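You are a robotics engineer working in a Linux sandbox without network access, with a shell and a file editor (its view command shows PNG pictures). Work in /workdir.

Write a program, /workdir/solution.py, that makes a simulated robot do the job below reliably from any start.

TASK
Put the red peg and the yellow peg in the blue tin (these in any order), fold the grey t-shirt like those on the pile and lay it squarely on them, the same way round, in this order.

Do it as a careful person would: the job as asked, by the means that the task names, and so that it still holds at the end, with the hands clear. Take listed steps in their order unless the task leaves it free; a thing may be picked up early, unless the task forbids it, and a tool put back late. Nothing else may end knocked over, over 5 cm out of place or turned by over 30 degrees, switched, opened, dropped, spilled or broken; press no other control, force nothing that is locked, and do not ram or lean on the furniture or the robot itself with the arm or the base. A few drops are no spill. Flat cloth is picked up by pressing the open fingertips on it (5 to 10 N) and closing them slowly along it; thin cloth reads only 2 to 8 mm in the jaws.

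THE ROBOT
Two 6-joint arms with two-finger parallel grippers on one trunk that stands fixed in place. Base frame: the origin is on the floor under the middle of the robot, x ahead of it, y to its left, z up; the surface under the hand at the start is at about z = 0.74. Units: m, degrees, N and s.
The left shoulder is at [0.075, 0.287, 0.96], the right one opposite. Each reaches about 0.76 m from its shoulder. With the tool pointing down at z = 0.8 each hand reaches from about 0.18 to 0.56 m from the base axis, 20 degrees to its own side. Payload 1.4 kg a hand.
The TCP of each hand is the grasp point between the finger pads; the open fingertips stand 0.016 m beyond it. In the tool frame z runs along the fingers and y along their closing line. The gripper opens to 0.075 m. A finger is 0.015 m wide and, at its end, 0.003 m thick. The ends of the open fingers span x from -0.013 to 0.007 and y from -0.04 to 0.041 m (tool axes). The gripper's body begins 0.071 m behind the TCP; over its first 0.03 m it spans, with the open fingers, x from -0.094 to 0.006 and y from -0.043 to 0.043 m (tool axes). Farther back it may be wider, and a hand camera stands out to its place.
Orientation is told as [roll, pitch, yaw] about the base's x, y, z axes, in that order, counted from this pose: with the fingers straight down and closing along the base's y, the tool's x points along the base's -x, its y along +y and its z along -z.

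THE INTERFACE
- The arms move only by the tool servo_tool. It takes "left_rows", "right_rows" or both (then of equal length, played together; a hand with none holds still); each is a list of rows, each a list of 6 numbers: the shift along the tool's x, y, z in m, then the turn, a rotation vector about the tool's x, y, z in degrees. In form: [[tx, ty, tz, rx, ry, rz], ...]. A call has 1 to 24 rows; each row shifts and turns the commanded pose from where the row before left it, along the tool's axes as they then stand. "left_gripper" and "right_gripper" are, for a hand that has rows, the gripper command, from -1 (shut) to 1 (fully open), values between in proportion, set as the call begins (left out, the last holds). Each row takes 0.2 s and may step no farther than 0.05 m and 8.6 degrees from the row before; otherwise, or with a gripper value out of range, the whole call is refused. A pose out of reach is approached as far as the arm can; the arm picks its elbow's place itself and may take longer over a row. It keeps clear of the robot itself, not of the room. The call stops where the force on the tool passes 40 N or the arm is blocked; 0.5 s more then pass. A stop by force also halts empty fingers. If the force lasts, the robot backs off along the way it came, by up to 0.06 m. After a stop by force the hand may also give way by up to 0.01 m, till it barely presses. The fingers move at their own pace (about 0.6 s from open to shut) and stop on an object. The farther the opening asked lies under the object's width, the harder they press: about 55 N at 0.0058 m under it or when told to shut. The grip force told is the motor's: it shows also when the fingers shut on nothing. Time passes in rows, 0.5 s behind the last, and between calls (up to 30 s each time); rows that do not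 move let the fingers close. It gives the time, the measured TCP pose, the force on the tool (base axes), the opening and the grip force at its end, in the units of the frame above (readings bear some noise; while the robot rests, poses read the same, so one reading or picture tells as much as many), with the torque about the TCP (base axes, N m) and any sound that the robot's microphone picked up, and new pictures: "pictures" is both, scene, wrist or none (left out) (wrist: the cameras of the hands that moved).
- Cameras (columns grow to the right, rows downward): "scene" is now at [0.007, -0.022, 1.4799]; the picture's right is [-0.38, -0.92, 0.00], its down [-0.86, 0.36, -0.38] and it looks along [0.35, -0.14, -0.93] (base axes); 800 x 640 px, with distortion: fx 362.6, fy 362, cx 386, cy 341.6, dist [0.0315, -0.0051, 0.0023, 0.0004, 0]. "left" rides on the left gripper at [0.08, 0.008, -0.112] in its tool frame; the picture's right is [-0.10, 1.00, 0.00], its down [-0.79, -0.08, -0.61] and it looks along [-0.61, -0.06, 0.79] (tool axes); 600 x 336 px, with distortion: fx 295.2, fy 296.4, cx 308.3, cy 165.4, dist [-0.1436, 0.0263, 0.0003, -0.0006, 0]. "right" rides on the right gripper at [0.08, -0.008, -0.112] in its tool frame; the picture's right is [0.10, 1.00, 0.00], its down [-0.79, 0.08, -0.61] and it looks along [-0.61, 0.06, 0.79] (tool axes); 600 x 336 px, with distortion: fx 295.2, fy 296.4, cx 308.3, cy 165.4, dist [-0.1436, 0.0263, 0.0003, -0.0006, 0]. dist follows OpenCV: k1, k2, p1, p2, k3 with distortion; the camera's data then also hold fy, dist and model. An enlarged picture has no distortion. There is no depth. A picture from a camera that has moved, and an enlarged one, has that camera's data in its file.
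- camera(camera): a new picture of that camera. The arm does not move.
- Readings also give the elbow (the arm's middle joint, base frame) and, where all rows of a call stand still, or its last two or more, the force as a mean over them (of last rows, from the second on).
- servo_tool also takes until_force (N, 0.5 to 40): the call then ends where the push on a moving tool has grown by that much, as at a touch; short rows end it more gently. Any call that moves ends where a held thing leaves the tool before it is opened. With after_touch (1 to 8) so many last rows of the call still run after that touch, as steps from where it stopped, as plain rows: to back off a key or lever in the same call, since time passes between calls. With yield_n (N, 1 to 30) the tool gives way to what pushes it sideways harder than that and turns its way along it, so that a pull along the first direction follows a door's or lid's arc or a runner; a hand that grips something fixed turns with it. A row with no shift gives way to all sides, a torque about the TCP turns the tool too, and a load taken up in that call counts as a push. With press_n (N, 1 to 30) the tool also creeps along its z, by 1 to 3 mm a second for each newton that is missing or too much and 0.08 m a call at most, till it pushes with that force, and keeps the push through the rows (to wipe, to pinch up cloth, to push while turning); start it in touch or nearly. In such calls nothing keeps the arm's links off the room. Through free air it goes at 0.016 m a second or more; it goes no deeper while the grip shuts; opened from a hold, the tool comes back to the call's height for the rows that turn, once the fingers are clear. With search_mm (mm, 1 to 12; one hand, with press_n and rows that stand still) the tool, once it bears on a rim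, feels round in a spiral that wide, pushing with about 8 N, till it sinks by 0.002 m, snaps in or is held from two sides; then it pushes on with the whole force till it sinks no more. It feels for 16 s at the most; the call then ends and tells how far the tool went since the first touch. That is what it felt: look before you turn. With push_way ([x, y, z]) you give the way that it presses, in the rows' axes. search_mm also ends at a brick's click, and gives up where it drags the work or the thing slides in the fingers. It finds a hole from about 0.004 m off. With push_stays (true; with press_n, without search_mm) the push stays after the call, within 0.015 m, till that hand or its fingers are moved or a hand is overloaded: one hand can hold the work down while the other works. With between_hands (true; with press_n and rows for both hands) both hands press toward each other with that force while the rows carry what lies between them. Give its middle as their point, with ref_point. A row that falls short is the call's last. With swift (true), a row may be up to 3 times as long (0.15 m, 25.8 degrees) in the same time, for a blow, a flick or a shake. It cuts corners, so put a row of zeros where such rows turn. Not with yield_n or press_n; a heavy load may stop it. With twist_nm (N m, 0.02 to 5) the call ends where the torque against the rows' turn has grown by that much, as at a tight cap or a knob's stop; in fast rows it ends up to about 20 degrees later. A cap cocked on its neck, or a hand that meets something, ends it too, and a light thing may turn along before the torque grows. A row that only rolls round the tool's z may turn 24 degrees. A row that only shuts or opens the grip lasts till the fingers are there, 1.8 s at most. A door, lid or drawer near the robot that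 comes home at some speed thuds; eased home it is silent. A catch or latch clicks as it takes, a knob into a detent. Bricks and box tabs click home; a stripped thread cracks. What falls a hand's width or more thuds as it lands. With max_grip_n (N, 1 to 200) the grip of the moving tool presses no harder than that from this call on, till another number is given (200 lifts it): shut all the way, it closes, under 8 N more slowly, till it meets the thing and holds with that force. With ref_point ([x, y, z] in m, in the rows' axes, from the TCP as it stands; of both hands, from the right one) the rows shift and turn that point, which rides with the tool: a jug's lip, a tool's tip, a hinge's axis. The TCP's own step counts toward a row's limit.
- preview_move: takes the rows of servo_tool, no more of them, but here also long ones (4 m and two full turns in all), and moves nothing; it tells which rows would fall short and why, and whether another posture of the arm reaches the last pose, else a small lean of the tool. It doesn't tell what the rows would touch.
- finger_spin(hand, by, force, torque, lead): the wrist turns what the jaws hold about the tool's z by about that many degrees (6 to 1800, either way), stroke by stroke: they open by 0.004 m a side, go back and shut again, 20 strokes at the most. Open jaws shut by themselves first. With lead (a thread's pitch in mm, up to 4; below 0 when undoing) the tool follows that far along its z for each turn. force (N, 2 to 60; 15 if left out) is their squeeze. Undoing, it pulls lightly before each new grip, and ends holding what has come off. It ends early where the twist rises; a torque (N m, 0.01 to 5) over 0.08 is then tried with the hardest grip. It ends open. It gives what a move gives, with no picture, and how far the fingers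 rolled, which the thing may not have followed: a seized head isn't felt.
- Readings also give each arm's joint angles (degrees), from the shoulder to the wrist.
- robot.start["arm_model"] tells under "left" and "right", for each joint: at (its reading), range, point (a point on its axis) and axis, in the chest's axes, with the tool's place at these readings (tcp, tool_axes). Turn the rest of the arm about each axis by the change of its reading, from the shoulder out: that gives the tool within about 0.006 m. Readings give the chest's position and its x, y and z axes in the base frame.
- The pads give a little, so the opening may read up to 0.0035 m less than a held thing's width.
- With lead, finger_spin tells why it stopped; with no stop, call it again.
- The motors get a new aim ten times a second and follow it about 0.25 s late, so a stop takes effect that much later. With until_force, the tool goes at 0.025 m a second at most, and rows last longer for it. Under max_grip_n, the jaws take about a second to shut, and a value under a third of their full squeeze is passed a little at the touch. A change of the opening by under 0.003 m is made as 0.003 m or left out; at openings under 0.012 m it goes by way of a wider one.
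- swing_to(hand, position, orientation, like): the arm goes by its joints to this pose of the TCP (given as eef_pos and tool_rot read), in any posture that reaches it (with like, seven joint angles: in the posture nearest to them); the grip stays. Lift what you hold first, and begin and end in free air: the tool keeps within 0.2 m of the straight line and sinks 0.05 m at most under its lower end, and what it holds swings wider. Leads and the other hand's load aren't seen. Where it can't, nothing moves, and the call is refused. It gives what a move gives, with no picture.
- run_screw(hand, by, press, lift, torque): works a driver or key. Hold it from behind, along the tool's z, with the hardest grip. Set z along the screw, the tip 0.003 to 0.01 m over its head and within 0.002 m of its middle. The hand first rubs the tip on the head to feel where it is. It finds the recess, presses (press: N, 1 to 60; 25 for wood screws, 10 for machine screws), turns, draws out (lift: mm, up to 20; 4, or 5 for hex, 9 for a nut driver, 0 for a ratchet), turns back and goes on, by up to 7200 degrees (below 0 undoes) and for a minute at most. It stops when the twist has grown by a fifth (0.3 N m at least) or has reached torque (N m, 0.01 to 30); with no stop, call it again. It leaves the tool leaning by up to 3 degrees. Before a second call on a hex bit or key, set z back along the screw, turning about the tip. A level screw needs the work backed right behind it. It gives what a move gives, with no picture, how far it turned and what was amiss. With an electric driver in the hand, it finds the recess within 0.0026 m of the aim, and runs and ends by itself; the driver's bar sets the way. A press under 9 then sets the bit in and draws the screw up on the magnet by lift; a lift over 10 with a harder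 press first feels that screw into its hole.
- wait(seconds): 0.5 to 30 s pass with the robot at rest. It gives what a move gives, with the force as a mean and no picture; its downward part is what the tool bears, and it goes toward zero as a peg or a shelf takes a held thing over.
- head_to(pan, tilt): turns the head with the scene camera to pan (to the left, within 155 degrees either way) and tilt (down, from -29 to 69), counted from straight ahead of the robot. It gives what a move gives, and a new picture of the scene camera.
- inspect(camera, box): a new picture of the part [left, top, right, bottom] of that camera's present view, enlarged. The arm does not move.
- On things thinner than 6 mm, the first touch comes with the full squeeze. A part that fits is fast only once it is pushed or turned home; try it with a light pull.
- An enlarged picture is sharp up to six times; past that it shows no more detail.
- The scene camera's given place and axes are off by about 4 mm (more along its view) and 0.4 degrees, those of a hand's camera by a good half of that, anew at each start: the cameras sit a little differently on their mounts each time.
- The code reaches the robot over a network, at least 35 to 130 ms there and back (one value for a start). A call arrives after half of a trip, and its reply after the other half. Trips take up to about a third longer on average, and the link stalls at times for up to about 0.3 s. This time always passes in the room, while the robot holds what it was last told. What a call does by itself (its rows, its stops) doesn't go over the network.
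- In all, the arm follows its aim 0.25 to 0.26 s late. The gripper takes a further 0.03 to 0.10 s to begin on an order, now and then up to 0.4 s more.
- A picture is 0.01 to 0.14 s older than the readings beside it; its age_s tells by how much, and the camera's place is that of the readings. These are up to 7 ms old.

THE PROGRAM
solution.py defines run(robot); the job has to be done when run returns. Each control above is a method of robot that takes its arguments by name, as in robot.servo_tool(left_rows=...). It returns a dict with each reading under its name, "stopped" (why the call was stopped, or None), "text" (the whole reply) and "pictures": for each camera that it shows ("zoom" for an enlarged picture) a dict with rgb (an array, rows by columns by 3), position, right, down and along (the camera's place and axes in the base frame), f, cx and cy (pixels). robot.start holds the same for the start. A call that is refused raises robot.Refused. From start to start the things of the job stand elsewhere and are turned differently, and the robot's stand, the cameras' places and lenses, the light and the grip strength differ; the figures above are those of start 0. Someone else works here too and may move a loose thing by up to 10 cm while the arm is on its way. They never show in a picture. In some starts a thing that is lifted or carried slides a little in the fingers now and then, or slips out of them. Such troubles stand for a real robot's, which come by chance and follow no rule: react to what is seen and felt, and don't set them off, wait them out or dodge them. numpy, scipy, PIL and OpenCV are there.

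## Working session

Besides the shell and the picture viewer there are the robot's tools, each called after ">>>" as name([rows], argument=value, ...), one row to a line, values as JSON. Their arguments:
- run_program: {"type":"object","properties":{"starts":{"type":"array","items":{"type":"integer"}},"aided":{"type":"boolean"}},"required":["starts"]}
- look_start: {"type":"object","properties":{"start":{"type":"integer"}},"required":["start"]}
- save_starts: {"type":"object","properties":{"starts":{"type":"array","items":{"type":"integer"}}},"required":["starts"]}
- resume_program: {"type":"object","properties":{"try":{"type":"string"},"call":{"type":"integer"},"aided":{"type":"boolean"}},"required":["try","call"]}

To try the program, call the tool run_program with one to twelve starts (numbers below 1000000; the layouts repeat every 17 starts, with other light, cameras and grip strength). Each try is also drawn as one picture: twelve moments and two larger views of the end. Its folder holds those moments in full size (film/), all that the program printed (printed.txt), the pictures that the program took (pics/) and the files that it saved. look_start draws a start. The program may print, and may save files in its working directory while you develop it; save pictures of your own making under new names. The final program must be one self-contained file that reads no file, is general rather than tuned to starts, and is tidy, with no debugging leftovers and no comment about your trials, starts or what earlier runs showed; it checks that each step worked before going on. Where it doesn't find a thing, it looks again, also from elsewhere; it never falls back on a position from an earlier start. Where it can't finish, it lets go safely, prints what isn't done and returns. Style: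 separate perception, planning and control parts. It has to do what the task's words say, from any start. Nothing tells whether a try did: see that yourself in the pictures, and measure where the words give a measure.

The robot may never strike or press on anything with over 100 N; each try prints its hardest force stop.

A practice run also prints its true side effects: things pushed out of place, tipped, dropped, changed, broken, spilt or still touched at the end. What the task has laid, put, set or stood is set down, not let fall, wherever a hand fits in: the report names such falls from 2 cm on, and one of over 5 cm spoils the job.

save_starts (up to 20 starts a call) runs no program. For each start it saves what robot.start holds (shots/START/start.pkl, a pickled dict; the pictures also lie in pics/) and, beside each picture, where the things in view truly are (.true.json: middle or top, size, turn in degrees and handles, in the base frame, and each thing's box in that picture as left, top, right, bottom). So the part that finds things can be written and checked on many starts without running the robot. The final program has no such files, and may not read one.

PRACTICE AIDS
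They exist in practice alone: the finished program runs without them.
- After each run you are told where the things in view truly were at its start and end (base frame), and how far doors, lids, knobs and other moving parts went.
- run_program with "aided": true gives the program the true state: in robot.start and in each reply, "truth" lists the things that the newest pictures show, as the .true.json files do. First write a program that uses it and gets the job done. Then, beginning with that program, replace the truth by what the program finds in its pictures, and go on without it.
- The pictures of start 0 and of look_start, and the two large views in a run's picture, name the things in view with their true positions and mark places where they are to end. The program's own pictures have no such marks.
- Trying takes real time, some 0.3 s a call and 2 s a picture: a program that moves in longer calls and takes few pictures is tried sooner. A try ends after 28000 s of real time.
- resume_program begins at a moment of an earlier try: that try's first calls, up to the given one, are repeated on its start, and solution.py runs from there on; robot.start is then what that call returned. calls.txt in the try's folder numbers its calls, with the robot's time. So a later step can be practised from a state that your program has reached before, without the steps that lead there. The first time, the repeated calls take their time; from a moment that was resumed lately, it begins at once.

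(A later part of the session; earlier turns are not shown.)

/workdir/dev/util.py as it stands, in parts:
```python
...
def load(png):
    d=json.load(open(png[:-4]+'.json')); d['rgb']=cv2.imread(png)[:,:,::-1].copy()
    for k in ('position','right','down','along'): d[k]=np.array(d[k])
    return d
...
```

View /workdir/tmp/a.png

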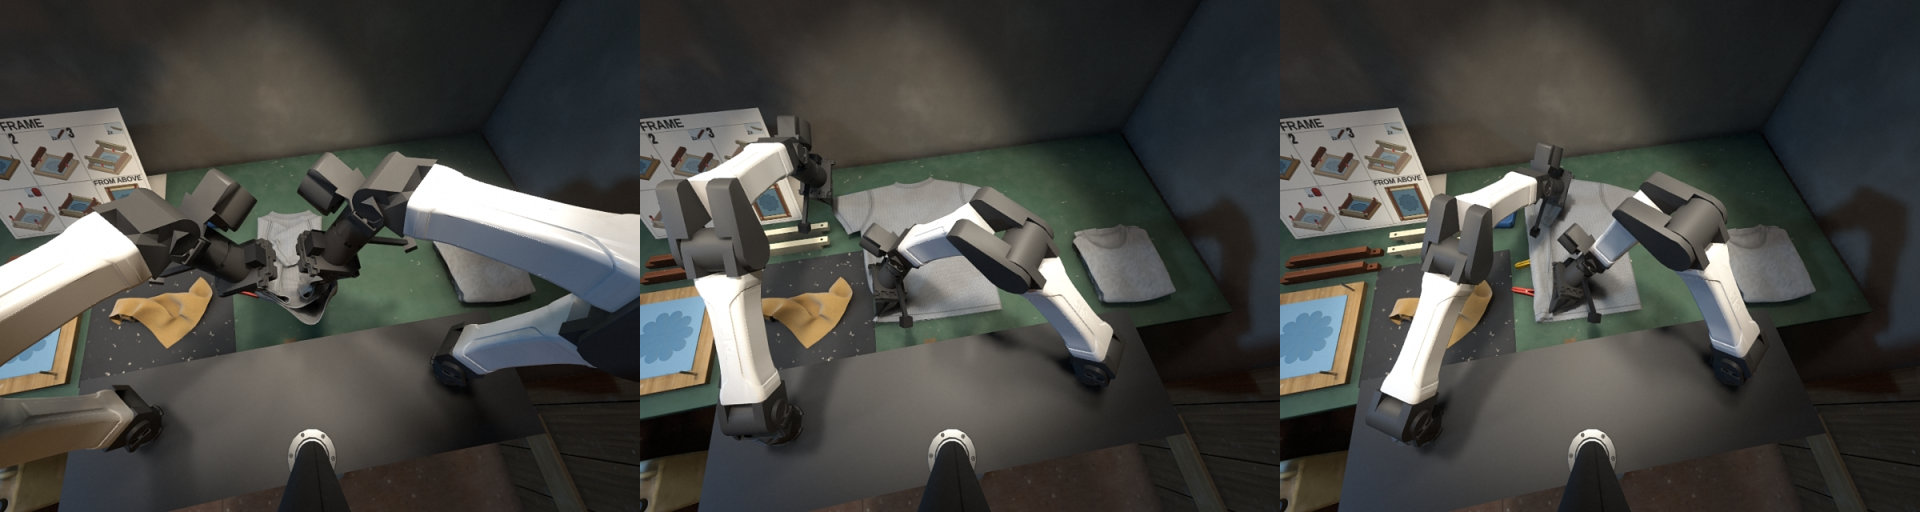

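```bash
cd /workdir && ls && ls dev runs && cat dev/lib.py && cat dev/util.py && cat dev/mk.sh
```

```text
dev
pics
runs
shots
solution.py
start0
tmp
dev:
cal.py
cal2.py
cal3.py
exp.py
exp_b.py
kin0.py
lib.py
mk.sh
show.py
topv.py
util.py

runs:
002_start1
003_start0
004_start0
005_start0
006_start0
007_start0
008_start0
009_start0
010_start0
011_start0
012_start0
013_start0
014_start0
015_start0
016_start0
017_start0
018_start0
019_start0
020_start0
021_start0
022_start0
022_start7
022_start8
023_start3
import numpy as np, pickle, cv2, time
from scipy.spatial.transform import Rotation as Rot
np.set_printoptions(precision=4,suppress=True,linewidth=200)
DOWN=np.diag([-1.,1.,-1.])
TABLE=0.74
def rmat(rpy): return Rot.from_euler('xyz',rpy,degrees=True).as_matrix()@DOWN
def rpy(R): return Rot.from_matrix(R@DOWN).as_euler('xyz',degrees=True)
def tool(yaw,tilt=0,roll=0): return rmat([roll,-tilt,yaw])
BASE={'left':np.array([0.06,0.3,0.96]),'right':np.array([0.06,-0.3,0.96])}
def ik(h,p,R):
    """returns joints (deg) and margins"""
    W=p-0.044*R[:,0]-0.1663*R[:,2]-BASE[h]
    az=np.arctan2(W[1],W[0]); rad=np.array([np.cos(az),np.sin(az),0]); a=np.array([-rad[1],rad[0],0])
    z=R[:,2]; zr,za,zz=z@rad,z@a,z[2]
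    pitch=np.arctan2(-zr,-zz)
    side=np.arcsin(np.clip(za,-1,1))
    b=np.cos(pitch)*rad-np.sin(pitch)*np.array([0,0,1.])
    roll=np.arctan2(-R[:,0]@np.cross(b,z),-R[:,0]@b)
    r=W@rad+0.074*np.sin(pitch)-0.02; hh=W[2]+0.074*np.cos(pitch)
    d=np.hypot(r,hh); L1,L2=0.264,np.hypot(0.245,0.06)
    slack=L1+L2-d
    c=np.clip((L1*L1+d*d-L2*L2)/(2*L1*d),-1,1)
    q2=np.arctan2(r,hh)-np.arccos(c)
    e=np.pi-np.arccos(np.clip((L1*L1+L2*L2-d*d)/(2*L1*L2),-1,1))
    q4=np.degrees(e)+np.degrees(np.arctan2(0.06,0.245))
    q2=np.degrees(q2)
    q5=90+np.degrees(pitch)-q2-(q4-90)
    return np.array([np.degrees(az),q2,q4,q5,np.degrees(side),np.degrees(roll)]),slack
def margin(h,p,R):
    q,s=ik(h,np.asarray(p,float),R)
    return min(s*1000,88-abs(q[3]),118-abs(q[5]),175-q[2],88-abs(q[4]))
def slerp(Ra,Rb,t): return Ra@Rot.from_rotvec(Rot.from_matrix(Ra.T@Rb).as_rotvec()*t).as_matrix()
def angle(Ra,Rb): return np.degrees(Rot.from_matrix(Ra.T@Rb).magnitude())
QUIET=('close','near','above','aside','park','up','open')
class Bot:
    def __init__(s,robot):
        s.r=robot; s.last=robot.start; s.cmd={h:s.pose(h) for h in BASE}; s.n=0
    def pose(s,h): return np.array(s.last[h+'_eef_pos']),rmat(s.last[h+'_tool_rot'])
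    def log(s,tag,hands=('left','right')):
        L=s.last
        for h in hands:
            if tag in QUIET: continue
            print(f"{L['clock']:.1f} {tag} {h[0]} p={L[h+'_eef_pos']} rot={L[h+'_tool_rot']} F={L[h+'_ft_force']} w={L[h+'_grip_width']} gf={L[h+'_grasp_force']} cmd={s.cmd[h][0]}",L['stopped'] or '')
        for l in L['text'].split('\n'):
            if not l.startswith(('left_','right_','clock','chest','head','left joints','right joints','stops so','stopped in')): print('     !',l[:250])
    def move(s,paths,step=0.04,ang=7.0,grip={},hold=0,tag='',rebase=True,**k):
        """paths: hand -> list of (p,R)"""
        hs=list(paths); cur={h:(s.pose(h) if rebase else s.cmd[h]) for h in hs}
        seq={h:[cur[h]] for h in hs}
        for i in range(len(paths[hs[0]])):
            n=1
            for h in hs:
                p0,R0=seq[h][-1];p1,R1=paths[h][i]
                n=max(n,int(np.ceil(np.linalg.norm(np.array(p1)-p0)/step)),int(np.ceil(angle(R0,R1)/ang)))
            for h in hs:
                p0,R0=seq[h][-1];p1,R1=paths[h][i]
                seq[h]+=[(p0+(np.array(p1)-p0)*j/n,slerp(R0,R1,j/n)) for j in range(1,n+1)]
        rows={h:[[float(v) for v in np.r_[a[1].T@(b[0]-a[0]),np.degrees(Rot.from_matrix(a[1].T@b[1]).as_rotvec())]] for a,b in zip(seq[h],seq[h][1:])]+[[0]*6]*hold for h in hs}
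        N=len(rows[hs[0]])
        for i in range(0,N,24):
            a={h+'_rows':rows[h][i:i+24] for h in hs}
            a.update({h+'_gripper':g for h,g in grip.items()})
            s.last=s.r.servo_tool(**a,**k)
            if s.last['stopped']: break
        for h in hs: s.cmd[h]=seq[h][-1]
        s.log(tag,hs); return s.last
    def go(s,h,p,R,g=None,**k): return s.move({h:[(np.array(p,float),R)]},grip={} if g is None else {h:g},**k)
    def still(s,hs,n=1,grip={},tag='',**k):
        a={h+'_rows':[[0]*6]*n for h in hs}; a.update({h+'_gripper':g for h,g in grip.items()})
        s.last=s.r.servo_tool(**a,**k); s.log(tag,hs); return s.last
    def truth(s,r=None):
        for t in (r or s.last).get('truth',[]):
            if t['name']=='grey t-shirt': print('   TRUTH',{k:v for k,v in t.items() if k in('own_corners','neck','top_z','lies_open')})
    def zoom(s,box,cam='scene'):
        r=s.r.inspect(camera=cam,box=box); return r
    def snap(s,P,half=0.35):
        p=s.scene; d=np.array(P)-p['position']; z=d@p['along']
        u=p['cx']+p['f']*(d@p['right'])/z; v=p['cy']+p['f']*(d@p['down'])/z; w=p['f']*half/z
        r=s.zoom([int(max(0,u-w)),int(max(0,v-0.8*w)),int(min(800,u+w)),int(min(640,v+0.8*w))]); s.truth(r); return r
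    def head(s,pan,tilt):
        s.last=s.r.head_to(pan=pan,tilt=tilt); s.scene=s.last['pictures']['scene']; return s.scene
PARK={'left':([0.2,0.55,0.98],tool(50,5)),'right':([0.10,-0.6,0.98],tool(-75,10))}
def preview(b,paths):
    a={}
    for h,pl in paths.items():
        seq=[b.pose(h)]+[(np.array(p,float),R) for p,R in pl]
        a[h+'_rows']=[[float(v) for v in np.r_[x[1].T@(y[0]-x[0]),np.degrees(Rot.from_matrix(x[1].T@y[1]).as_rotvec())]] for x,y in zip(seq,seq[1:])]
    return b.r.preview_move(**a)['text']
TIP=np.array([-0.003,0,0.016])
def at(P,R):
    """tool pose whose lowest fingertip edge is at height P[2], above P[:2]"""
    p=np.array(P,float)-R@TIP; p[2]+=0.01*abs(R[2,0]); return p,R
def gcmd(w): return float(np.clip(w/0.0375-1,-1,1))
def tip(b,h):
    p,R=b.pose(h); t=p+R@TIP; t[2]-=0.01*abs(R[2,0]); return t
def pinch(b,h,xy,R,w=0.04,z=TABLE,pics=False,steps=(0.012,),press=7):
    k={'pictures':'wrist'} if pics else {}
    b.move({h:[at([*xy,z+0.012],R)]},grip={h:gcmd(w)},hold=1,step=0.03,tag='near')
    way=[float(v) for v in R.T@[0,0,-1]]
    d=np.array([*xy,z+0.005])-tip(b,h); d[2]=min(d[2],0)
    b.move({h:[(b.pose(h)[0]+d,R)]},hold=3,press_n=press,push_way=way,tag='press')
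    for i in range(4):
        if b.last[h+'_mean force'][2]>4: break
        b.still([h],4,press_n=press,push_way=way,tag='press')
    if pics: b.r.camera(camera=h)
    for s in steps: b.still([h],1,{h:gcmd(s)},press_n=press,push_way=way,tag='close')
    b.still([h],1,{h:-1},tag='shut',**k)
    return tip(b,h)

def shirt(r): return [t for t in r['truth'] if t['name']=='grey t-shirt'][0]
def lower(P,R,w):
    """tool pose with the lower fingertip at P"""
    s=-np.sign(R[2,1])
    return np.array(P,float)-R@(TIP+[0,s*(w/2+0.003),0]),R
def lowtip(b,h,w):
    p,R=b.pose(h); s=-np.sign(R[2,1]); return p+R@(TIP+[0,s*(w/2+0.003),0])
def slide(b,h,xy,R,path,press=5,z=0.765,step=0.015,ang=5.0):
    b.move({h:[at([*xy,z+0.05],R),at([*xy,z-0.01],R)]},grip={h:1},hold=1,tag='above')
    way=[float(v) for v in R.T@[0,0,-1]]
    b.still([h],6,press_n=press,push_way=way,tag='press')
    p,_=b.pose(h); t=tip(b,h)
    b.move({h:[at([*q,t[2]],Rq) for q,Rq in path]},step=step,ang=ang,press_n=press,push_way=way,tag='slide',pictures='wrist')
    p,R=b.pose(h)
    b.move({h:[(p+[0,0,0.08],R)]},tag='up')
def fit(h,P,yaw,tilt,roll=0,need=10):
    best=None
    for t in range(int(tilt),80):
        pose=at(P,tool(yaw,t,roll)); m=margin(h,*pose)
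        if m>=need: return pose
        if best is None or m>best[0]: best=(m,pose)
    print('UNREACHABLE',h,P,yaw,best[0]); return best[1]
import numpy as np, cv2, pickle, json, glob
def load(png):
    d=json.load(open(png[:-4]+'.json')); d['rgb']=cv2.imread(png)[:,:,::-1].copy()
    for k in ('position','right','down','along'): d[k]=np.array(d[k])
    return d
def project(p,P):
    P=np.asarray(P,float)-p['position']
    x=P@p['right']; y=P@p['down']; z=P@p['along']
    z=np.where(z>1e-3,z,np.nan)
    x=x/z;y=y/z
    k1,k2,p1,p2,k3=p.get('dist',[0]*5) if p.get('dist') is not None else [0]*5
    r2=x*x+y*y; g=1+k1*r2+k2*r2*r2+k3*r2**3
    xd=x*g+2*p1*x*y+p2*(r2+2*x*x); yd=y*g+p1*(r2+2*y*y)+2*p2*x*y
    u=p['f']*xd+p['cx']; v=p.get('fy',p['f'])*yd+p['cy']
    bad=r2>3
    return np.stack([np.where(bad,np.nan,u),np.where(bad,np.nan,v)],-1)
def ray(p,uv):
    K=np.array([[p['f'],0,p['cx']],[0,p.get('fy',p['f']),p['cy']],[0,0,1.]])
    n=cv2.undistortPoints(np.array(uv,float).reshape(-1,1,2),K,np.array(p.get('dist',[0]*5),float)).reshape(-1,2)
    return n[:,:1]*p['right']+n[:,1:]*p['down']+p['along']
def onplane(p,uv,z):
    d=ray(p,uv); return p['position']+d*((z-p['position'][2])/d[:,2:3])
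def top(p,z=0.743,x=(0.1,0.85),y=(-0.8,0.35),res=0.00125,grid=True):
    xs=np.arange(x[1],x[0],-res); ys=np.arange(y[1],y[0],-res)
    Y,X=np.meshgrid(ys,xs)
    uv=np.nan_to_num(project(p,np.stack([X,Y,X*0+z],-1)),nan=-10).astype(np.float32)
    im=cv2.remap(p['rgb'],uv[...,0],uv[...,1],cv2.INTER_LINEAR)[:,:,::-1].copy()
    if grid:
        for gx in np.arange(np.ceil(x[0]*10)/10,x[1],0.1):
            r=int(round((x[1]-gx)/res)); cv2.putText(im,'%.1f'%gx,(0,r),0,0.4,(0,255,255),1)
            for gy in np.arange(np.ceil(y[0]*10)/10,y[1],0.1):
                c=int(round((y[1]-gy)/res)); cv2.drawMarker(im,(c,r),(0,255,255),0,5,1)
        for gy in np.arange(np.ceil(y[0]*10)/10,y[1],0.1):
            c=int(round((y[1]-gy)/res)); cv2.putText(im,'%.1f'%gy,(c-12,10),0,0.4,(0,255,255),1)
    return im
def sheet(ims,cols,w=None):
    if w: ims=[cv2.resize(i,(w,int(i.shape[0]*w/i.shape[1])),interpolation=cv2.INTER_AREA) for i in ims]
    H=max(i.shape[0] for i in ims); W=max(i.shape[1] for i in ims)
    rows=(len(ims)+cols-1)//cols
    o=np.zeros((rows*H,cols*W,3),np.uint8)
    for k,i in enumerate(ims): o[k//cols*H:k//cols*H+i.shape[0],k%cols*W:k%cols*W+i.shape[1]]=i
    return o
cat dev/lib.py dev/exp.py > solution.py
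```

```bash
cd /workdir && cat dev/cal.py dev/cal2.py dev/show.py dev/topv.py
```

```text
import sys; sys.path.insert(0,'/workdir/dev')
from util import *
from lib import *
from scipy.optimize import least_squares
from scipy import ndimage as ndi
def green(rgb):
    l=np.log(cv2.GaussianBlur(rgb.astype(np.float32),(0,0),1.0)+6)
    return l[...,1]-0.5*(l[...,0]+l[...,2])
def tablemask(rgb):
    g=green(rgb); t=np.median(g[(g>0.15)&(g<0.35)])
    m=(g>t-0.11).astype(np.uint8)
    m=cv2.morphologyEx(m,cv2.MORPH_OPEN,np.ones((3,3)))
    return m
def fixpic(p):
    p=dict(p)
    for k in ('position','right','down','along'): p[k]=np.array(p[k])
    return p
if __name__=='__main__':
    L=pickle.load(open('/workdir/runs/022_start8/log.pkl','rb'))
    p=fixpic(L[1]['pic']); m=1-tablemask(p['rgb'])
    n,lab=cv2.connectedComponents(m); u,v=project(p,[0.5,-0.13,0.743]).astype(int)
    c=max(cv2.findContours((lab==lab[v,u]).astype(np.uint8),cv2.RETR_EXTERNAL,cv2.CHAIN_APPROX_NONE)[0],key=len)
    P=onplane(p,c[:,0].astype(float),0.743)[:,:2]-[0.284,-0.13]
    a=cv2.approxPolyDP((P*1000).astype(np.float32),1.8,True)[:,0]
    print(np.round(a))
from cal import *
HALF=np.array([(0,0.182),(0.288,0.182),(0.276,0.216),(0.376,0.279),(0.386,0.273),(0.444,0.169),(0.481,0.073),(0.495,0.057),(0.481,0.03),(0.477,0)])
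POLY=np.vstack([HALF,HALF[-2::-1]*[1,-1]])
def dense(P,step=0.005):
    o=[]
    for a,b in zip(P,np.roll(P,-1,0)):
        n=max(1,int(np.linalg.norm(b-a)/step)); o+=[a+(b-a)*i/n for i in range(n)]
    return np.array(o)
def locate(pic,pose,pts,draw=False):
    t=tablemask(pic['rgb'])
    t=cv2.morphologyEx(t,cv2.MORPH_CLOSE,np.ones((5,5)))
    sd=cv2.distanceTransform(t,cv2.DIST_L2,5)-cv2.distanceTransform(1-t,cv2.DIST_L2,5)
    sd=cv2.GaussianBlur(sd,(0,0),1.5)
    free=np.ones(t.shape,np.uint8); free[:6]=0; free[:,:6]=0; free[:,-6:]=0
    cv2.fillPoly(free,[np.array([(245,112),(375,112),(500,250),(500,336),(120,336),(120,250)])],0); free[325:]=0
    tipp=pose[0]+pose[1]@TIP
    def moved(x,P): return (P-tipp-x[:3])@Rot.from_rotvec(x[3:]).as_matrix()+tipp
    x=np.zeros(6); sig=np.array([.008]*3+[.06]*3)
    for sc in (20,10,5,2.5,1.5):
        uv=np.nan_to_num(project(pic,moved(x,pts)),nan=-5)
        ok=ndi.map_coordinates(free,uv[:,::-1].T,order=0)>0
        P=pts[ok]
        def f(x):
            uv=np.nan_to_num(project(pic,moved(x,P)),nan=-5)
            r=ndi.map_coordinates(sd,uv[:,::-1].T,order=1,mode='nearest')/sc
            r=np.sign(r)*np.sqrt(np.log1p(r*r))
            return np.r_[r*0.6,x/sig]
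        s=least_squares(f,x,x_scale=sig,diff_step=None); x=s.x
    cov=np.linalg.inv(s.jac.T@s.jac)
    im=pic['rgb'][:,:,::-1].copy()
    for col,xx in (((0,0,255),x*0),((0,255,255),x)):
        for u,v in np.nan_to_num(project(pic,moved(xx,P)),nan=-5): cv2.circle(im,(int(u),int(v)),2,col,-1)
    return x,np.sqrt(np.diag(cov)),np.mean(np.abs(s.fun[:-6])<0.5),im
if __name__=='__main__':
  D=[]
  for st in (0,7,8):
    L=pickle.load(open(f'/workdir/runs/022_start{st}/log.pkl','rb'))
    s=[t for t in L[0]['truth'] if t['name']=='grey t-shirt'][0]
    pts=dense(POLY)+[s['own_corners'][0][0],s['neck'][1]]; pts=np.c_[pts,pts[:,0]*0+0.743]
    ims=[]
    for l in L[4:]:
        x,sd,q,im=locate(fixpic(l['pic']),l['pose'],pts); ims.append(im)
        print(st,l['kind'][0],np.round(l['pose'][0],2),np.round(rpy(l['pose'][1])[1:]),'dt',np.round(x[:3]*1000,0),'dr',np.round(np.degrees(x[3:]),1),'sd',np.round(sd[:3]*1000,0),'%.2f'%q,'trk',np.round((l['pose'][0]-l['cmd'][0])*1000))
        D.append((st,l['kind'],l['pose'],x,sd,q,l['q']))
    cv2.imwrite(f'/workdir/tmp/c{st}.png',sheet(ims,5,380))
  pickle.dump(D,open('/workdir/tmp/cal.pkl','wb'))
import sys; sys.path.insert(0,'/workdir/dev')
from util import *
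# usage: show.py run pattern cols width
run=sys.argv[1]
if run=='last': run=sorted(glob.glob('/workdir/runs/*'))[-1]
elif not run.startswith('/'): run=glob.glob(f'/workdir/runs/{run}_*')[0]
fs=[]
for pat in sys.argv[2].split(','): fs+=sorted(glob.glob(f'{run}/pics/*{pat}.png'))
fs=[f for f in fs if not f.split('/')[-1].startswith('000')]
ims=[]
for f in fs:
    i=cv2.imread(f); cv2.putText(i,f.split('/')[-1][:-4],(5,22),0,0.8,(0,255,255),2); ims.append(i)
cv2.imwrite('/workdir/tmp/a.png',sheet(ims,int(sys.argv[3]),int(sys.argv[4])))
import sys; sys.path.insert(0,'/workdir/dev')
from util import *
# usage: topv.py run z x0 x1 y0 y1 [n last zooms] [cols]
run=sys.argv[1]
run=sorted(glob.glob('/workdir/runs/*'))[-1] if run=='last' else glob.glob(f'/workdir/runs/{run}_*')[0]
z,x0,x1,y0,y1=map(float,sys.argv[2:7]); n=int(sys.argv[7]) if len(sys.argv)>7 else 1
ims=[]
for f in sorted(glob.glob(run+'/pics/*zoom.png'))[-n:]:
    i=top(load(f),z,(x0,x1),(y0,y1),res=0.001); cv2.putText(i,f.split('/')[-1][:-4],(5,32),0,0.6,(0,255,255),1); ims.append(i)
cv2.imwrite('/workdir/tmp/a.png',sheet(ims,int(sys.argv[8]) if len(sys.argv)>8 else min(n,2)))
```

```bash
cd /workdir && cat dev/exp_b.py; echo ------; tail -n 45 runs/006_start0/solution.py; echo -----; tail -n 25 runs/017_start0/solution.py; echo -----; tail -n 20 runs/018_start0/solution.py; echo ----; tail -n 25 runs/019_start0/solution.py; echo ----; tail -n 25 runs/021_start0/solution.py
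```

```text
def run(robot):
    b=Bot(robot)
    b.head(-10,64)
    X,Y=0.25,-0.008
    Rl,Rr=tool(-45,22),tool(15,28)
    sl=np.array([X+0.378,Y-0.268]); hm=np.array([X+0.048,Y-0.176])
    b.move({'right':[at([*sl,0.83],Rr)],'left':[at([0.29,-0.1,0.79],Rl)]},tag='above')
    a=pinch(b,'right',sl,Rr)
    c=pinch(b,'left',hm,Rl,pics=True)
    F=0.1075
    rs,rh=0.255-F,0.163-F
    def P(h,ang,k=1.0):
        ang=np.radians(ang)
        if h=='right': return [X+0.376,Y-F-rs*np.cos(ang),TABLE+0.005+k*rs*np.sin(ang)]
        return [X+0.05,Y-F-rh*np.cos(ang),TABLE+0.005+k*rh*np.sin(ang)]
    A=(30,60,90,120,150,170)
    b.move({'right':[at(P('right',t,0.9),tool(15+15*t/170,28+15*t/170)) for t in A],
            'left':[at(P('left',t,0.9),slerp(Rl,tool(-10,5,-35),min(1,t/120))) for t in A]},step=0.02,tag='fold',pictures='wrist')
    b.still(['left','right'],1,{'left':gcmd(0.02),'right':gcmd(0.025)},tag='open')
    b.move({h:[(b.pose(h)[0]+[0,0.02,0.01],b.pose(h)[1]),(b.pose(h)[0]+[0,0.02,0.08],b.pose(h)[1])] for h in BASE},step=0.03,tag='up')
    b.move({'left':[([0.33,0.27,0.92],tool(-40,15))],'right':[([0.33,-0.3,0.92],tool(40,15))]},tag='aside')
    b.snap([0.48,-0.0,0.74],0.3)
    S={'left':1,'right':-1}
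    Rh={h:tool(-90*S[h],25) for h in S}
    b.move({h:[at([X+0.008,Y+0.075*S[h],0.8],Rh[h])] for h in S},tag='above')
    g={h:pinch(b,h,[X+0.008,Y+0.075*S[h]],Rh[h],w=0.045,z=TABLE+0.004) for h in S}
    b.move({h:[at([x,g[h][1],z],Rh[h]) for x,z in [(0.255,0.79),(0.25,0.9),(0.24,0.975)]] for h in S},grip={h:-1 for h in S},step=0.025,tag='half',pictures='scene')
    n=shirt(b.last)['neck']; print('neck',n)
    xe=n[0]-0.03; xf=n[0]-0.245
    b.move({h:[at([x,n[1]+0.075*S[h],z],Rh[h]) for x,z in [(xf,0.965),(xf+0.08,0.94),(xf+0.16,0.875),(xe,0.80),(xe,0.765)]] for h in S},step=0.025,tag='half',pictures='both')
    b.still(['left','right'],1,{'left':gcmd(0.03),'right':gcmd(0.03)},tag='open')
    b.move({h:[(b.pose(h)[0]+[0.02,0,0.01],b.pose(h)[1]),(b.pose(h)[0]+[0.02,0,0.08],b.pose(h)[1])] for h in BASE},step=0.03,tag='up')
    b.move({'left':[([0.33,0.33,0.92],tool(-40,15))],'right':[([0.33,-0.3,0.92],tool(40,15))]},tag='aside')
    b.snap([0.42,-0.0,0.74],0.25)
------
def at(P,R):
    """tool pose whose lowest fingertip edge is at height P[2], above P[:2]"""
    p=np.array(P,float)-R@TIP; p[2]+=0.01*abs(R[2,0]); return p,R
def gcmd(w): return float(np.clip(w/0.0375-1,-1,1))
def tip(b,h):
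    p,R=b.pose(h); t=p+R@TIP; t[2]-=0.01*abs(R[2,0]); return t
def pinch(b,h,xy,R,w=0.04,z=TABLE,pics=False,steps=(0.012,),press=7):
    k={'pictures':'wrist'} if pics else {}
    b.move({h:[at([*xy,z+0.012],R)]},grip={h:gcmd(w)},hold=1,step=0.03,tag='near')
    way=[float(v) for v in R.T@[0,0,-1]]
    d=np.array([*xy,z+0.003])-tip(b,h); d[2]=min(d[2],0)
    b.move({h:[(b.pose(h)[0]+d,R)]},hold=3,press_n=press,push_way=way,tag='press')
    for i in range(4):
        if b.last[h+'_mean force'][2]>4: break
        b.still([h],4,press_n=press,push_way=way,tag='press')
    if pics: b.r.camera(camera=h)
    for s in steps: b.still([h],1,{h:gcmd(s)},press_n=press,push_way=way,tag='close')
    b.still([h],1,{h:-1},press_n=press,push_way=way,tag='shut',**k)
    return tip(b,h)
def run(robot):
    b=Bot(robot)
    b.head(-10,64)
    x0,y0=0.184,-0.18
    Rl,Rr=tool(-18,20),tool(0,-25)
    sl=np.array([x0+0.375,y0+0.265]); hm=np.array([x0+0.025,y0+0.175])
    b.move({'left':[at([*sl,0.85],Rl)],'right':[at([*hm,0.85],Rr)]},tag='above')
    a=pinch(b,'left',sl,Rl,pics=True)
    c=pinch(b,'right',hm,Rr,pics=True)
    X,Y=0.25,0.0
    F=0.1075
    rl,rr=0.252-F,0.160-F
    def P(h,ang,k=1.0):
        ang=np.radians(ang)
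        if h=='left': return [X+0.372,Y+F+rl*np.cos(ang),TABLE+0.005+k*rl*np.sin(ang)]
        return [X+0.025,Y+F+rr*np.cos(ang),TABLE+0.005+k*rr*np.sin(ang)]
    b.move({'left':[at(a+[0.01,0,0.05],Rl)],'right':[at(c+[0.01,0,0.02],Rr)]},step=0.02,tag='lift')
    b.move({'left':[at(np.array(P('left',35))-[0,0.08,0],tool(-15,30)),at(P('left',35),tool(-10,30))],
            'right':[at(np.array(P('right',35))-[0,0.08,0],tool(0,-15,20)),at(P('right',35),tool(5,-5,35))]},step=0.02,tag='drag',pictures='both')
    A=(60,90,120,150,170)
    b.move({'left':[at(P('left',t,0.85),tool(-10-20*t/170,30+13*t/170)) for t in A],
            'right':[at(P('right',t,0.85),tool(5,-5,45)) for t in A]},step=0.02,tag='fold',pictures='both')
    b.still(['left','right'],1,{'left':gcmd(0.025),'right':gcmd(0.02)},tag='open')
    b.move({h:[(b.pose(h)[0]+[0,-0.02,0.01],b.pose(h)[1]),(b.pose(h)[0]+[0,-0.02,0.08],b.pose(h)[1])] for h in BASE},step=0.02,tag='up')
    b.move({'left':[([0.35,0.3,0.95],tool(0,15))],'right':[([0.35,-0.35,0.95],tool(0,15))]},tag='aside')
    b.snap([0.48,-0.05,0.74])
-----
    p,R=b.pose(h); s=-np.sign(R[2,1]); return p+R@(TIP+[0,s*(w/2+0.003),0])
def slide(b,h,xy,R,path,press=5,z=0.765,step=0.015,ang=5.0):
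    b.move({h:[at([*xy,z+0.05],R),at([*xy,z-0.01],R)]},grip={h:1},hold=1,tag='above')
    way=[float(v) for v in R.T@[0,0,-1]]
    b.still([h],6,press_n=press,push_way=way,tag='press')
    p,_=b.pose(h); t=tip(b,h)
    b.move({h:[at([*q,t[2]],Rq) for q,Rq in path]},step=step,ang=ang,press_n=press,push_way=way,tag='slide',pictures='wrist')
    p,R=b.pose(h)
    b.move({h:[(p+[0,0,0.08],R)]},tag='up')
def run(robot):
    b=Bot(robot)
    b.head(-45,62)
    h='right'; R=tool(-49,10,8)
    c=np.array([0.477,-0.422]); d=np.array([0.755,0.656])
    b.move({h:[at([*(c+0.012*d),0.82],R)]},grip={h:gcmd(0.055)},tag='above')
    t=pinch(b,h,c+0.012*d,R,w=0.055,z=TABLE+0.008,pics=True,steps=(0.03,0.012))
    R2=tool(-49,10,25)
    e=np.array([0.205,-0.638])
    b.move({h:[at([*(c-0.02*d),0.80],R2),at([*(0.5*(c+e)),0.805],R2)]},step=0.015,tag='drag',pictures='wrist')
    b.snap([0.38,-0.48,0.76],0.3)
    b.move({h:[at([*e,0.80],R2)]},step=0.015,tag='drag',pictures='wrist')
    b.still([h],1,{h:gcmd(0.035)},tag='open')
    p,R=b.pose(h)
    b.move({h:[(p+[-0.012,-0.012,0.005],R),(p+[-0.012,-0.012,0.1],R),([0.4,-0.2,0.98],tool(20,10))]},step=0.03,tag='up')
    b.snap([0.32,-0.54,0.78],0.22)
-----
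    s=-np.sign(R[2,1])
    return np.array(P,float)-R@(TIP+[0,s*(w/2+0.003),0]),R
def lowtip(b,h,w):
    p,R=b.pose(h); s=-np.sign(R[2,1]); return p+R@(TIP+[0,s*(w/2+0.003),0])
def slide(b,h,xy,R,path,press=5,z=0.765,step=0.015,ang=5.0):
    b.move({h:[at([*xy,z+0.05],R),at([*xy,z-0.01],R)]},grip={h:1},hold=1,tag='above')
    way=[float(v) for v in R.T@[0,0,-1]]
    b.still([h],6,press_n=press,push_way=way,tag='press')
    p,_=b.pose(h); t=tip(b,h)
    b.move({h:[at([*q,t[2]],Rq) for q,Rq in path]},step=step,ang=ang,press_n=press,push_way=way,tag='slide',pictures='wrist')
    p,R=b.pose(h)
    b.move({h:[(p+[0,0,0.08],R)]},tag='up')
def run(robot):
    b=Bot(robot)
    b.head(-15,62)
    h='right'
    b.move({h:[([0.42,-0.15,0.88],tool(-30,0))]},tag='above')
    slide(b,h,[0.465,-0.04],tool(-62,0),[([0.445,-0.07],tool(-17,0)),([0.42,-0.1],tool(30,0)),([0.42,-0.1],tool(80,0)),([0.42,-0.1],tool(128,0))],press=6,ang=6)
    b.move({h:[([0.38,-0.25,0.9],tool(60,0)),([0.3,-0.45,0.95],tool(-10,10))]},tag='up')
    b.snap([0.42,-0.1,0.74],0.28)
----
    b.still([h],6,press_n=press,push_way=way,tag='press')
    p,_=b.pose(h); t=tip(b,h)
    b.move({h:[at([*q,t[2]],Rq) for q,Rq in path]},step=step,ang=ang,press_n=press,push_way=way,tag='slide',pictures='wrist')
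    p,R=b.pose(h)
    b.move({h:[(p+[0,0,0.08],R)]},tag='up')
def run(robot):
    b=Bot(robot)
    b.head(-15,62)
    C={'left':np.array([0.541,-0.062]),'right':np.array([0.508,-0.243])}
    D={'left':np.array([-0.82,-0.57]),'right':np.array([-0.57,0.82])}
    R={'left':tool(-50,30,-8),'right':tool(35,10,8)}
    b.move({h:[at([*(C[h]+0.012*D[h]),0.82],R[h])] for h in C},tag='above')
    g={h:pinch(b,h,C[h]+0.012*D[h],R[h],w=0.055,z=TABLE+0.008,pics=True,steps=(0.03,0.012)) for h in C}
    half=0.5*np.linalg.norm((g['left']-g['right'])[:2]); Y=-0.18
    S={'left':1,'right':-1}
    W=[(0.52,0.80,-0.155,30,10),(0.52,0.9,-0.165,33,15),(0.52,1.02,Y,38,25),(0.47,1.0,Y,35,20),(0.40,0.955,Y,30,15)]
    W2=[(0.32,0.87,Y,25,10),(0.27,0.80,Y,22,5),(0.265,0.765,Y,22,5)]
    def pose(h,w): return at([w[0],w[2]+S[h]*half,w[1]],tool(-50,w[3]) if h=='left' else tool(35,w[4]))
    print([[round(margin(h,*pose(h,w))) for w in W+W2] for h in C])
    b.move({h:[pose(h,w) for w in W[:3]] for h in C},grip={h:-1 for h in C},step=0.025,tag='lift',pictures='both')
    b.move({h:[pose(h,w) for w in W[3:]+W2] for h in C},step=0.025,tag='lay',pictures='wrist')
    b.still(['left','right'],1,{h:gcmd(0.03) for h in C},tag='open')
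    b.move({h:[(b.pose(h)[0]+[-0.012,0.012*S[h],0.005],b.pose(h)[1]),(b.pose(h)[0]+[-0.012,0.012*S[h],0.09],b.pose(h)[1])] for h in BASE},step=0.03,tag='up')
    b.move({'left':[([0.33,0.33,0.92],tool(-20,15))],'right':[([0.27,-0.5,0.95],tool(-20,10))]},tag='aside')
    b.snap([0.40,-0.18,0.74],0.25)
----
    b.move({h:[(p+[0,0,0.08],R)]},tag='up')
def fit(h,P,yaw,tilt,roll=0,need=10):
    best=None
    for t in range(int(tilt),80):
        pose=at(P,tool(yaw,t,roll)); m=margin(h,*pose)
        if m>=need: return pose
        if best is None or m>best[0]: best=(m,pose)
    print('UNREACHABLE',h,P,yaw,best[0]); return best[1]
def run(robot):
    b=Bot(robot)
    b.head(-15,62)
    C=('left','right')
    g={h:tip(b,h) for h in C}
    half=0.5*np.linalg.norm((g['left']-g['right'])[:2])+0.004; Y=-0.16
    S={'left':1,'right':-1}
    W=[(0.53,0.80,-0.155),(0.55,0.9,Y),(0.575,1.005,Y),(0.565,0.99,Y)]
    W2=[(0.50,0.925,Y),(0.42,0.85,Y),(0.34,0.78,Y),(0.30,0.765,Y)]
    def pose(h,w): return fit(h,[w[0],w[2]+S[h]*half,w[1]],*((-45,22) if h=='left' else (35,10)))
    print([[round(rpy(pose(h,w)[1])[1]) for w in W+W2] for h in C])
    b.move({h:[pose(h,w) for w in W[:3]] for h in C},grip={h:-1 for h in C},step=0.025,tag='lift',pictures='both')
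    b.move({h:[pose(h,w) for w in W[3:]+W2] for h in C},step=0.02,tag='lay',pictures='wrist')
    b.still(['left','right'],1,{h:gcmd(0.03) for h in C},tag='open')
    b.move({h:[(b.pose(h)[0]+[-0.012,0.012*S[h],0.005],b.pose(h)[1]),(b.pose(h)[0]+[-0.012,0.012*S[h],0.09],b.pose(h)[1])] for h in BASE},step=0.03,tag='up')
    b.move({'left':[([0.33,0.33,0.92],tool(-20,15))],'right':[([0.27,-0.5,0.95],tool(-20,10))]},tag='aside')
    b.snap([0.40,-0.18,0.74],0.25)
```

```bash
cd /workdir && python -c "
import json,glob
d=json.load(open(glob.glob('shots/0/pics/*scene.true.json')[0]))
for t in d['things']: print(t)
"; ls shots/0 shots/0/pics; cat runs/022_start0/solution.py | tail -n 40
```

```text
{'name': 'red peg', 'centre': [0.343, 0.074, 0.748], 'size': [0.076, 0.02, 0.016], 'yaw': -112.0, 'tilt': 0, 'foot_top_z': [0.74, 0.756], 'box': [269, 347, 308, 358]}
{'name': 'peg tin', 'top': [0.628, 0.171, 0.744], 'size': [0.094, 0.104], 'yaw': -102.0}
{'name': 'yellow peg', 'centre': [0.43, 0.079, 0.748], 'size': [0.076, 0.02, 0.016], 'yaw': -90.0, 'tilt': 0, 'foot_top_z': [0.74, 0.756], 'box': [258, 308, 294, 327]}
{'name': 'grey t-shirt', 'centre': [0.444, -0.18, 0.742], 'corners': [[0.571, 0.095, 0.743], [0.184, 0.002, 0.743], [0.184, -0.362, 0.742], [0.571, -0.455, 0.743]], 'top_z': 0.747, 'own_corners': [[0.184, -0.362, 0.742], [0.184, 0.002, 0.743], [0.571, 0.095, 0.743], [0.571, -0.455, 0.743]], 'lies_open': 1.0, 'neck': [0.668, -0.18, 0.742], 'box': [256, 198, 501, 405]}
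{'name': 'hessian', 'centre': [0.332, 0.334, 0.759], 'corners': [[0.354, 0.441, 0.768], [0.229, 0.319, 0.743], [0.334, 0.206, 0.762], [0.417, 0.236, 0.743]], 'top_z': 0.798, 'own_corners': [[0.314, 0.443, 0.743], [0.346, 0.346, 0.743], [0.417, 0.236, 0.743], [0.229, 0.319, 0.743]], 'lies_open': 0.35, 'box': [93, 353, 223, 450]}
{'name': 'folded grey t-shirt', 'centre': [0.317, -0.538, 0.771], 'size': [0.215, 0.244, 0.021], 'yaw': -91.0, 'tilt': 0, 'foot_top_z': [0.761, 0.781], 'box': [487, 218, 560, 316]}
shots/0:
pics
start.pkl

shots/0/pics:
000_left.json
000_left.png
000_left.true.json
000_right.json
000_right.png
000_right.true.json
000_scene.json
000_scene.png
000_scene.true.json
    """tool pose with the lower fingertip at P"""
    s=-np.sign(R[2,1])
    return np.array(P,float)-R@(TIP+[0,s*(w/2+0.003),0]),R
def lowtip(b,h,w):
    p,R=b.pose(h); s=-np.sign(R[2,1]); return p+R@(TIP+[0,s*(w/2+0.003),0])
def slide(b,h,xy,R,path,press=5,z=0.765,step=0.015,ang=5.0):
    b.move({h:[at([*xy,z+0.05],R),at([*xy,z-0.01],R)]},grip={h:1},hold=1,tag='above')
    way=[float(v) for v in R.T@[0,0,-1]]
    b.still([h],6,press_n=press,push_way=way,tag='press')
    p,_=b.pose(h); t=tip(b,h)
    b.move({h:[at([*q,t[2]],Rq) for q,Rq in path]},step=step,ang=ang,press_n=press,push_way=way,tag='slide',pictures='wrist')
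    p,R=b.pose(h)
    b.move({h:[(p+[0,0,0.08],R)]},tag='up')
def fit(h,P,yaw,tilt,roll=0,need=10):
    best=None
    for t in range(int(tilt),80):
        pose=at(P,tool(yaw,t,roll)); m=margin(h,*pose)
        if m>=need: return pose
        if best is None or m>best[0]: best=(m,pose)
    print('UNREACHABLE',h,P,yaw,best[0]); return best[1]
def run(robot):
    b=Bot(robot)
    b.move({'left':[([0.25,0.42,1.0],tool(20,10))],'right':[([0.22,-0.52,1.0],tool(-45,15))]},tag='park')
    b.head(-20,62)
    s=shirt(b.last); x0=s['own_corners'][0][0]; y0=s['neck'][1]
    log=[dict(kind='scene',truth=b.last['truth'],pic=b.scene)]
    r=b.snap([x0+0.25,y0,0.74],0.36); log.append(dict(kind='zoom',pic=r['pictures']['zoom']))
    r=b.snap([0.36,-0.54,0.78],0.22); log.append(dict(kind='pile',pic=r['pictures']['zoom'],truth=r['truth']))
    r=b.snap([x0+0.3,y0+0.3,0.74],0.28); log.append(dict(kind='pegs',pic=r['pictures']['zoom'],truth=r['truth']))
    P={'left':[(0.37,0.25,-20,20),(0.37,0.25,-60,10),(0.37,0.25,10,30),(0.45,0.1,-30,45),(0.28,0.18,-45,5),(0.15,0.18,-45,5),(0.06,0.17,-80,10),(0.08,0.0,-70,25),(0.08,-0.12,-60,25),(0.28,0.18,-45,30)],
       'right':[(0.37,-0.26,15,25),(0.37,-0.26,-30,20),(0.45,-0.1,15,35),(0.45,0.1,35,45),(0.28,0.18,40,25),(0.04,0.17,0,-25),(0.06,0.17,70,10),(0.08,-0.17,70,10),(0.28,-0.18,-40,5),(0.28,-0.18,45,5)]}
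    for h in P:
        for u,v,yaw,t in P[h]:
            p,R=fit(h,[x0+u,y0+v,0.80],yaw,t)
            b.move({h:[(p,R)]},grip={h:gcmd(0.04)},hold=1,tag='near',pictures='wrist')
            log.append(dict(kind=h,pic=b.last['pictures'][h],cmd=(p,R),pose=b.pose(h),q=b.last[h+'_joint angles']))
        p,R=b.pose(h)
        b.move({h:[(p+[0,0,0.1],R),([0.25,0.42,1.0],tool(20,10))] if h=='left' else [(p+[0,0,0.1],R)]},tag='park')
    print(b.last.keys(), b.last['pictures'].keys(), log[-1]['pic'].keys())
    pickle.dump(log,open('log.pkl','wb'))
```

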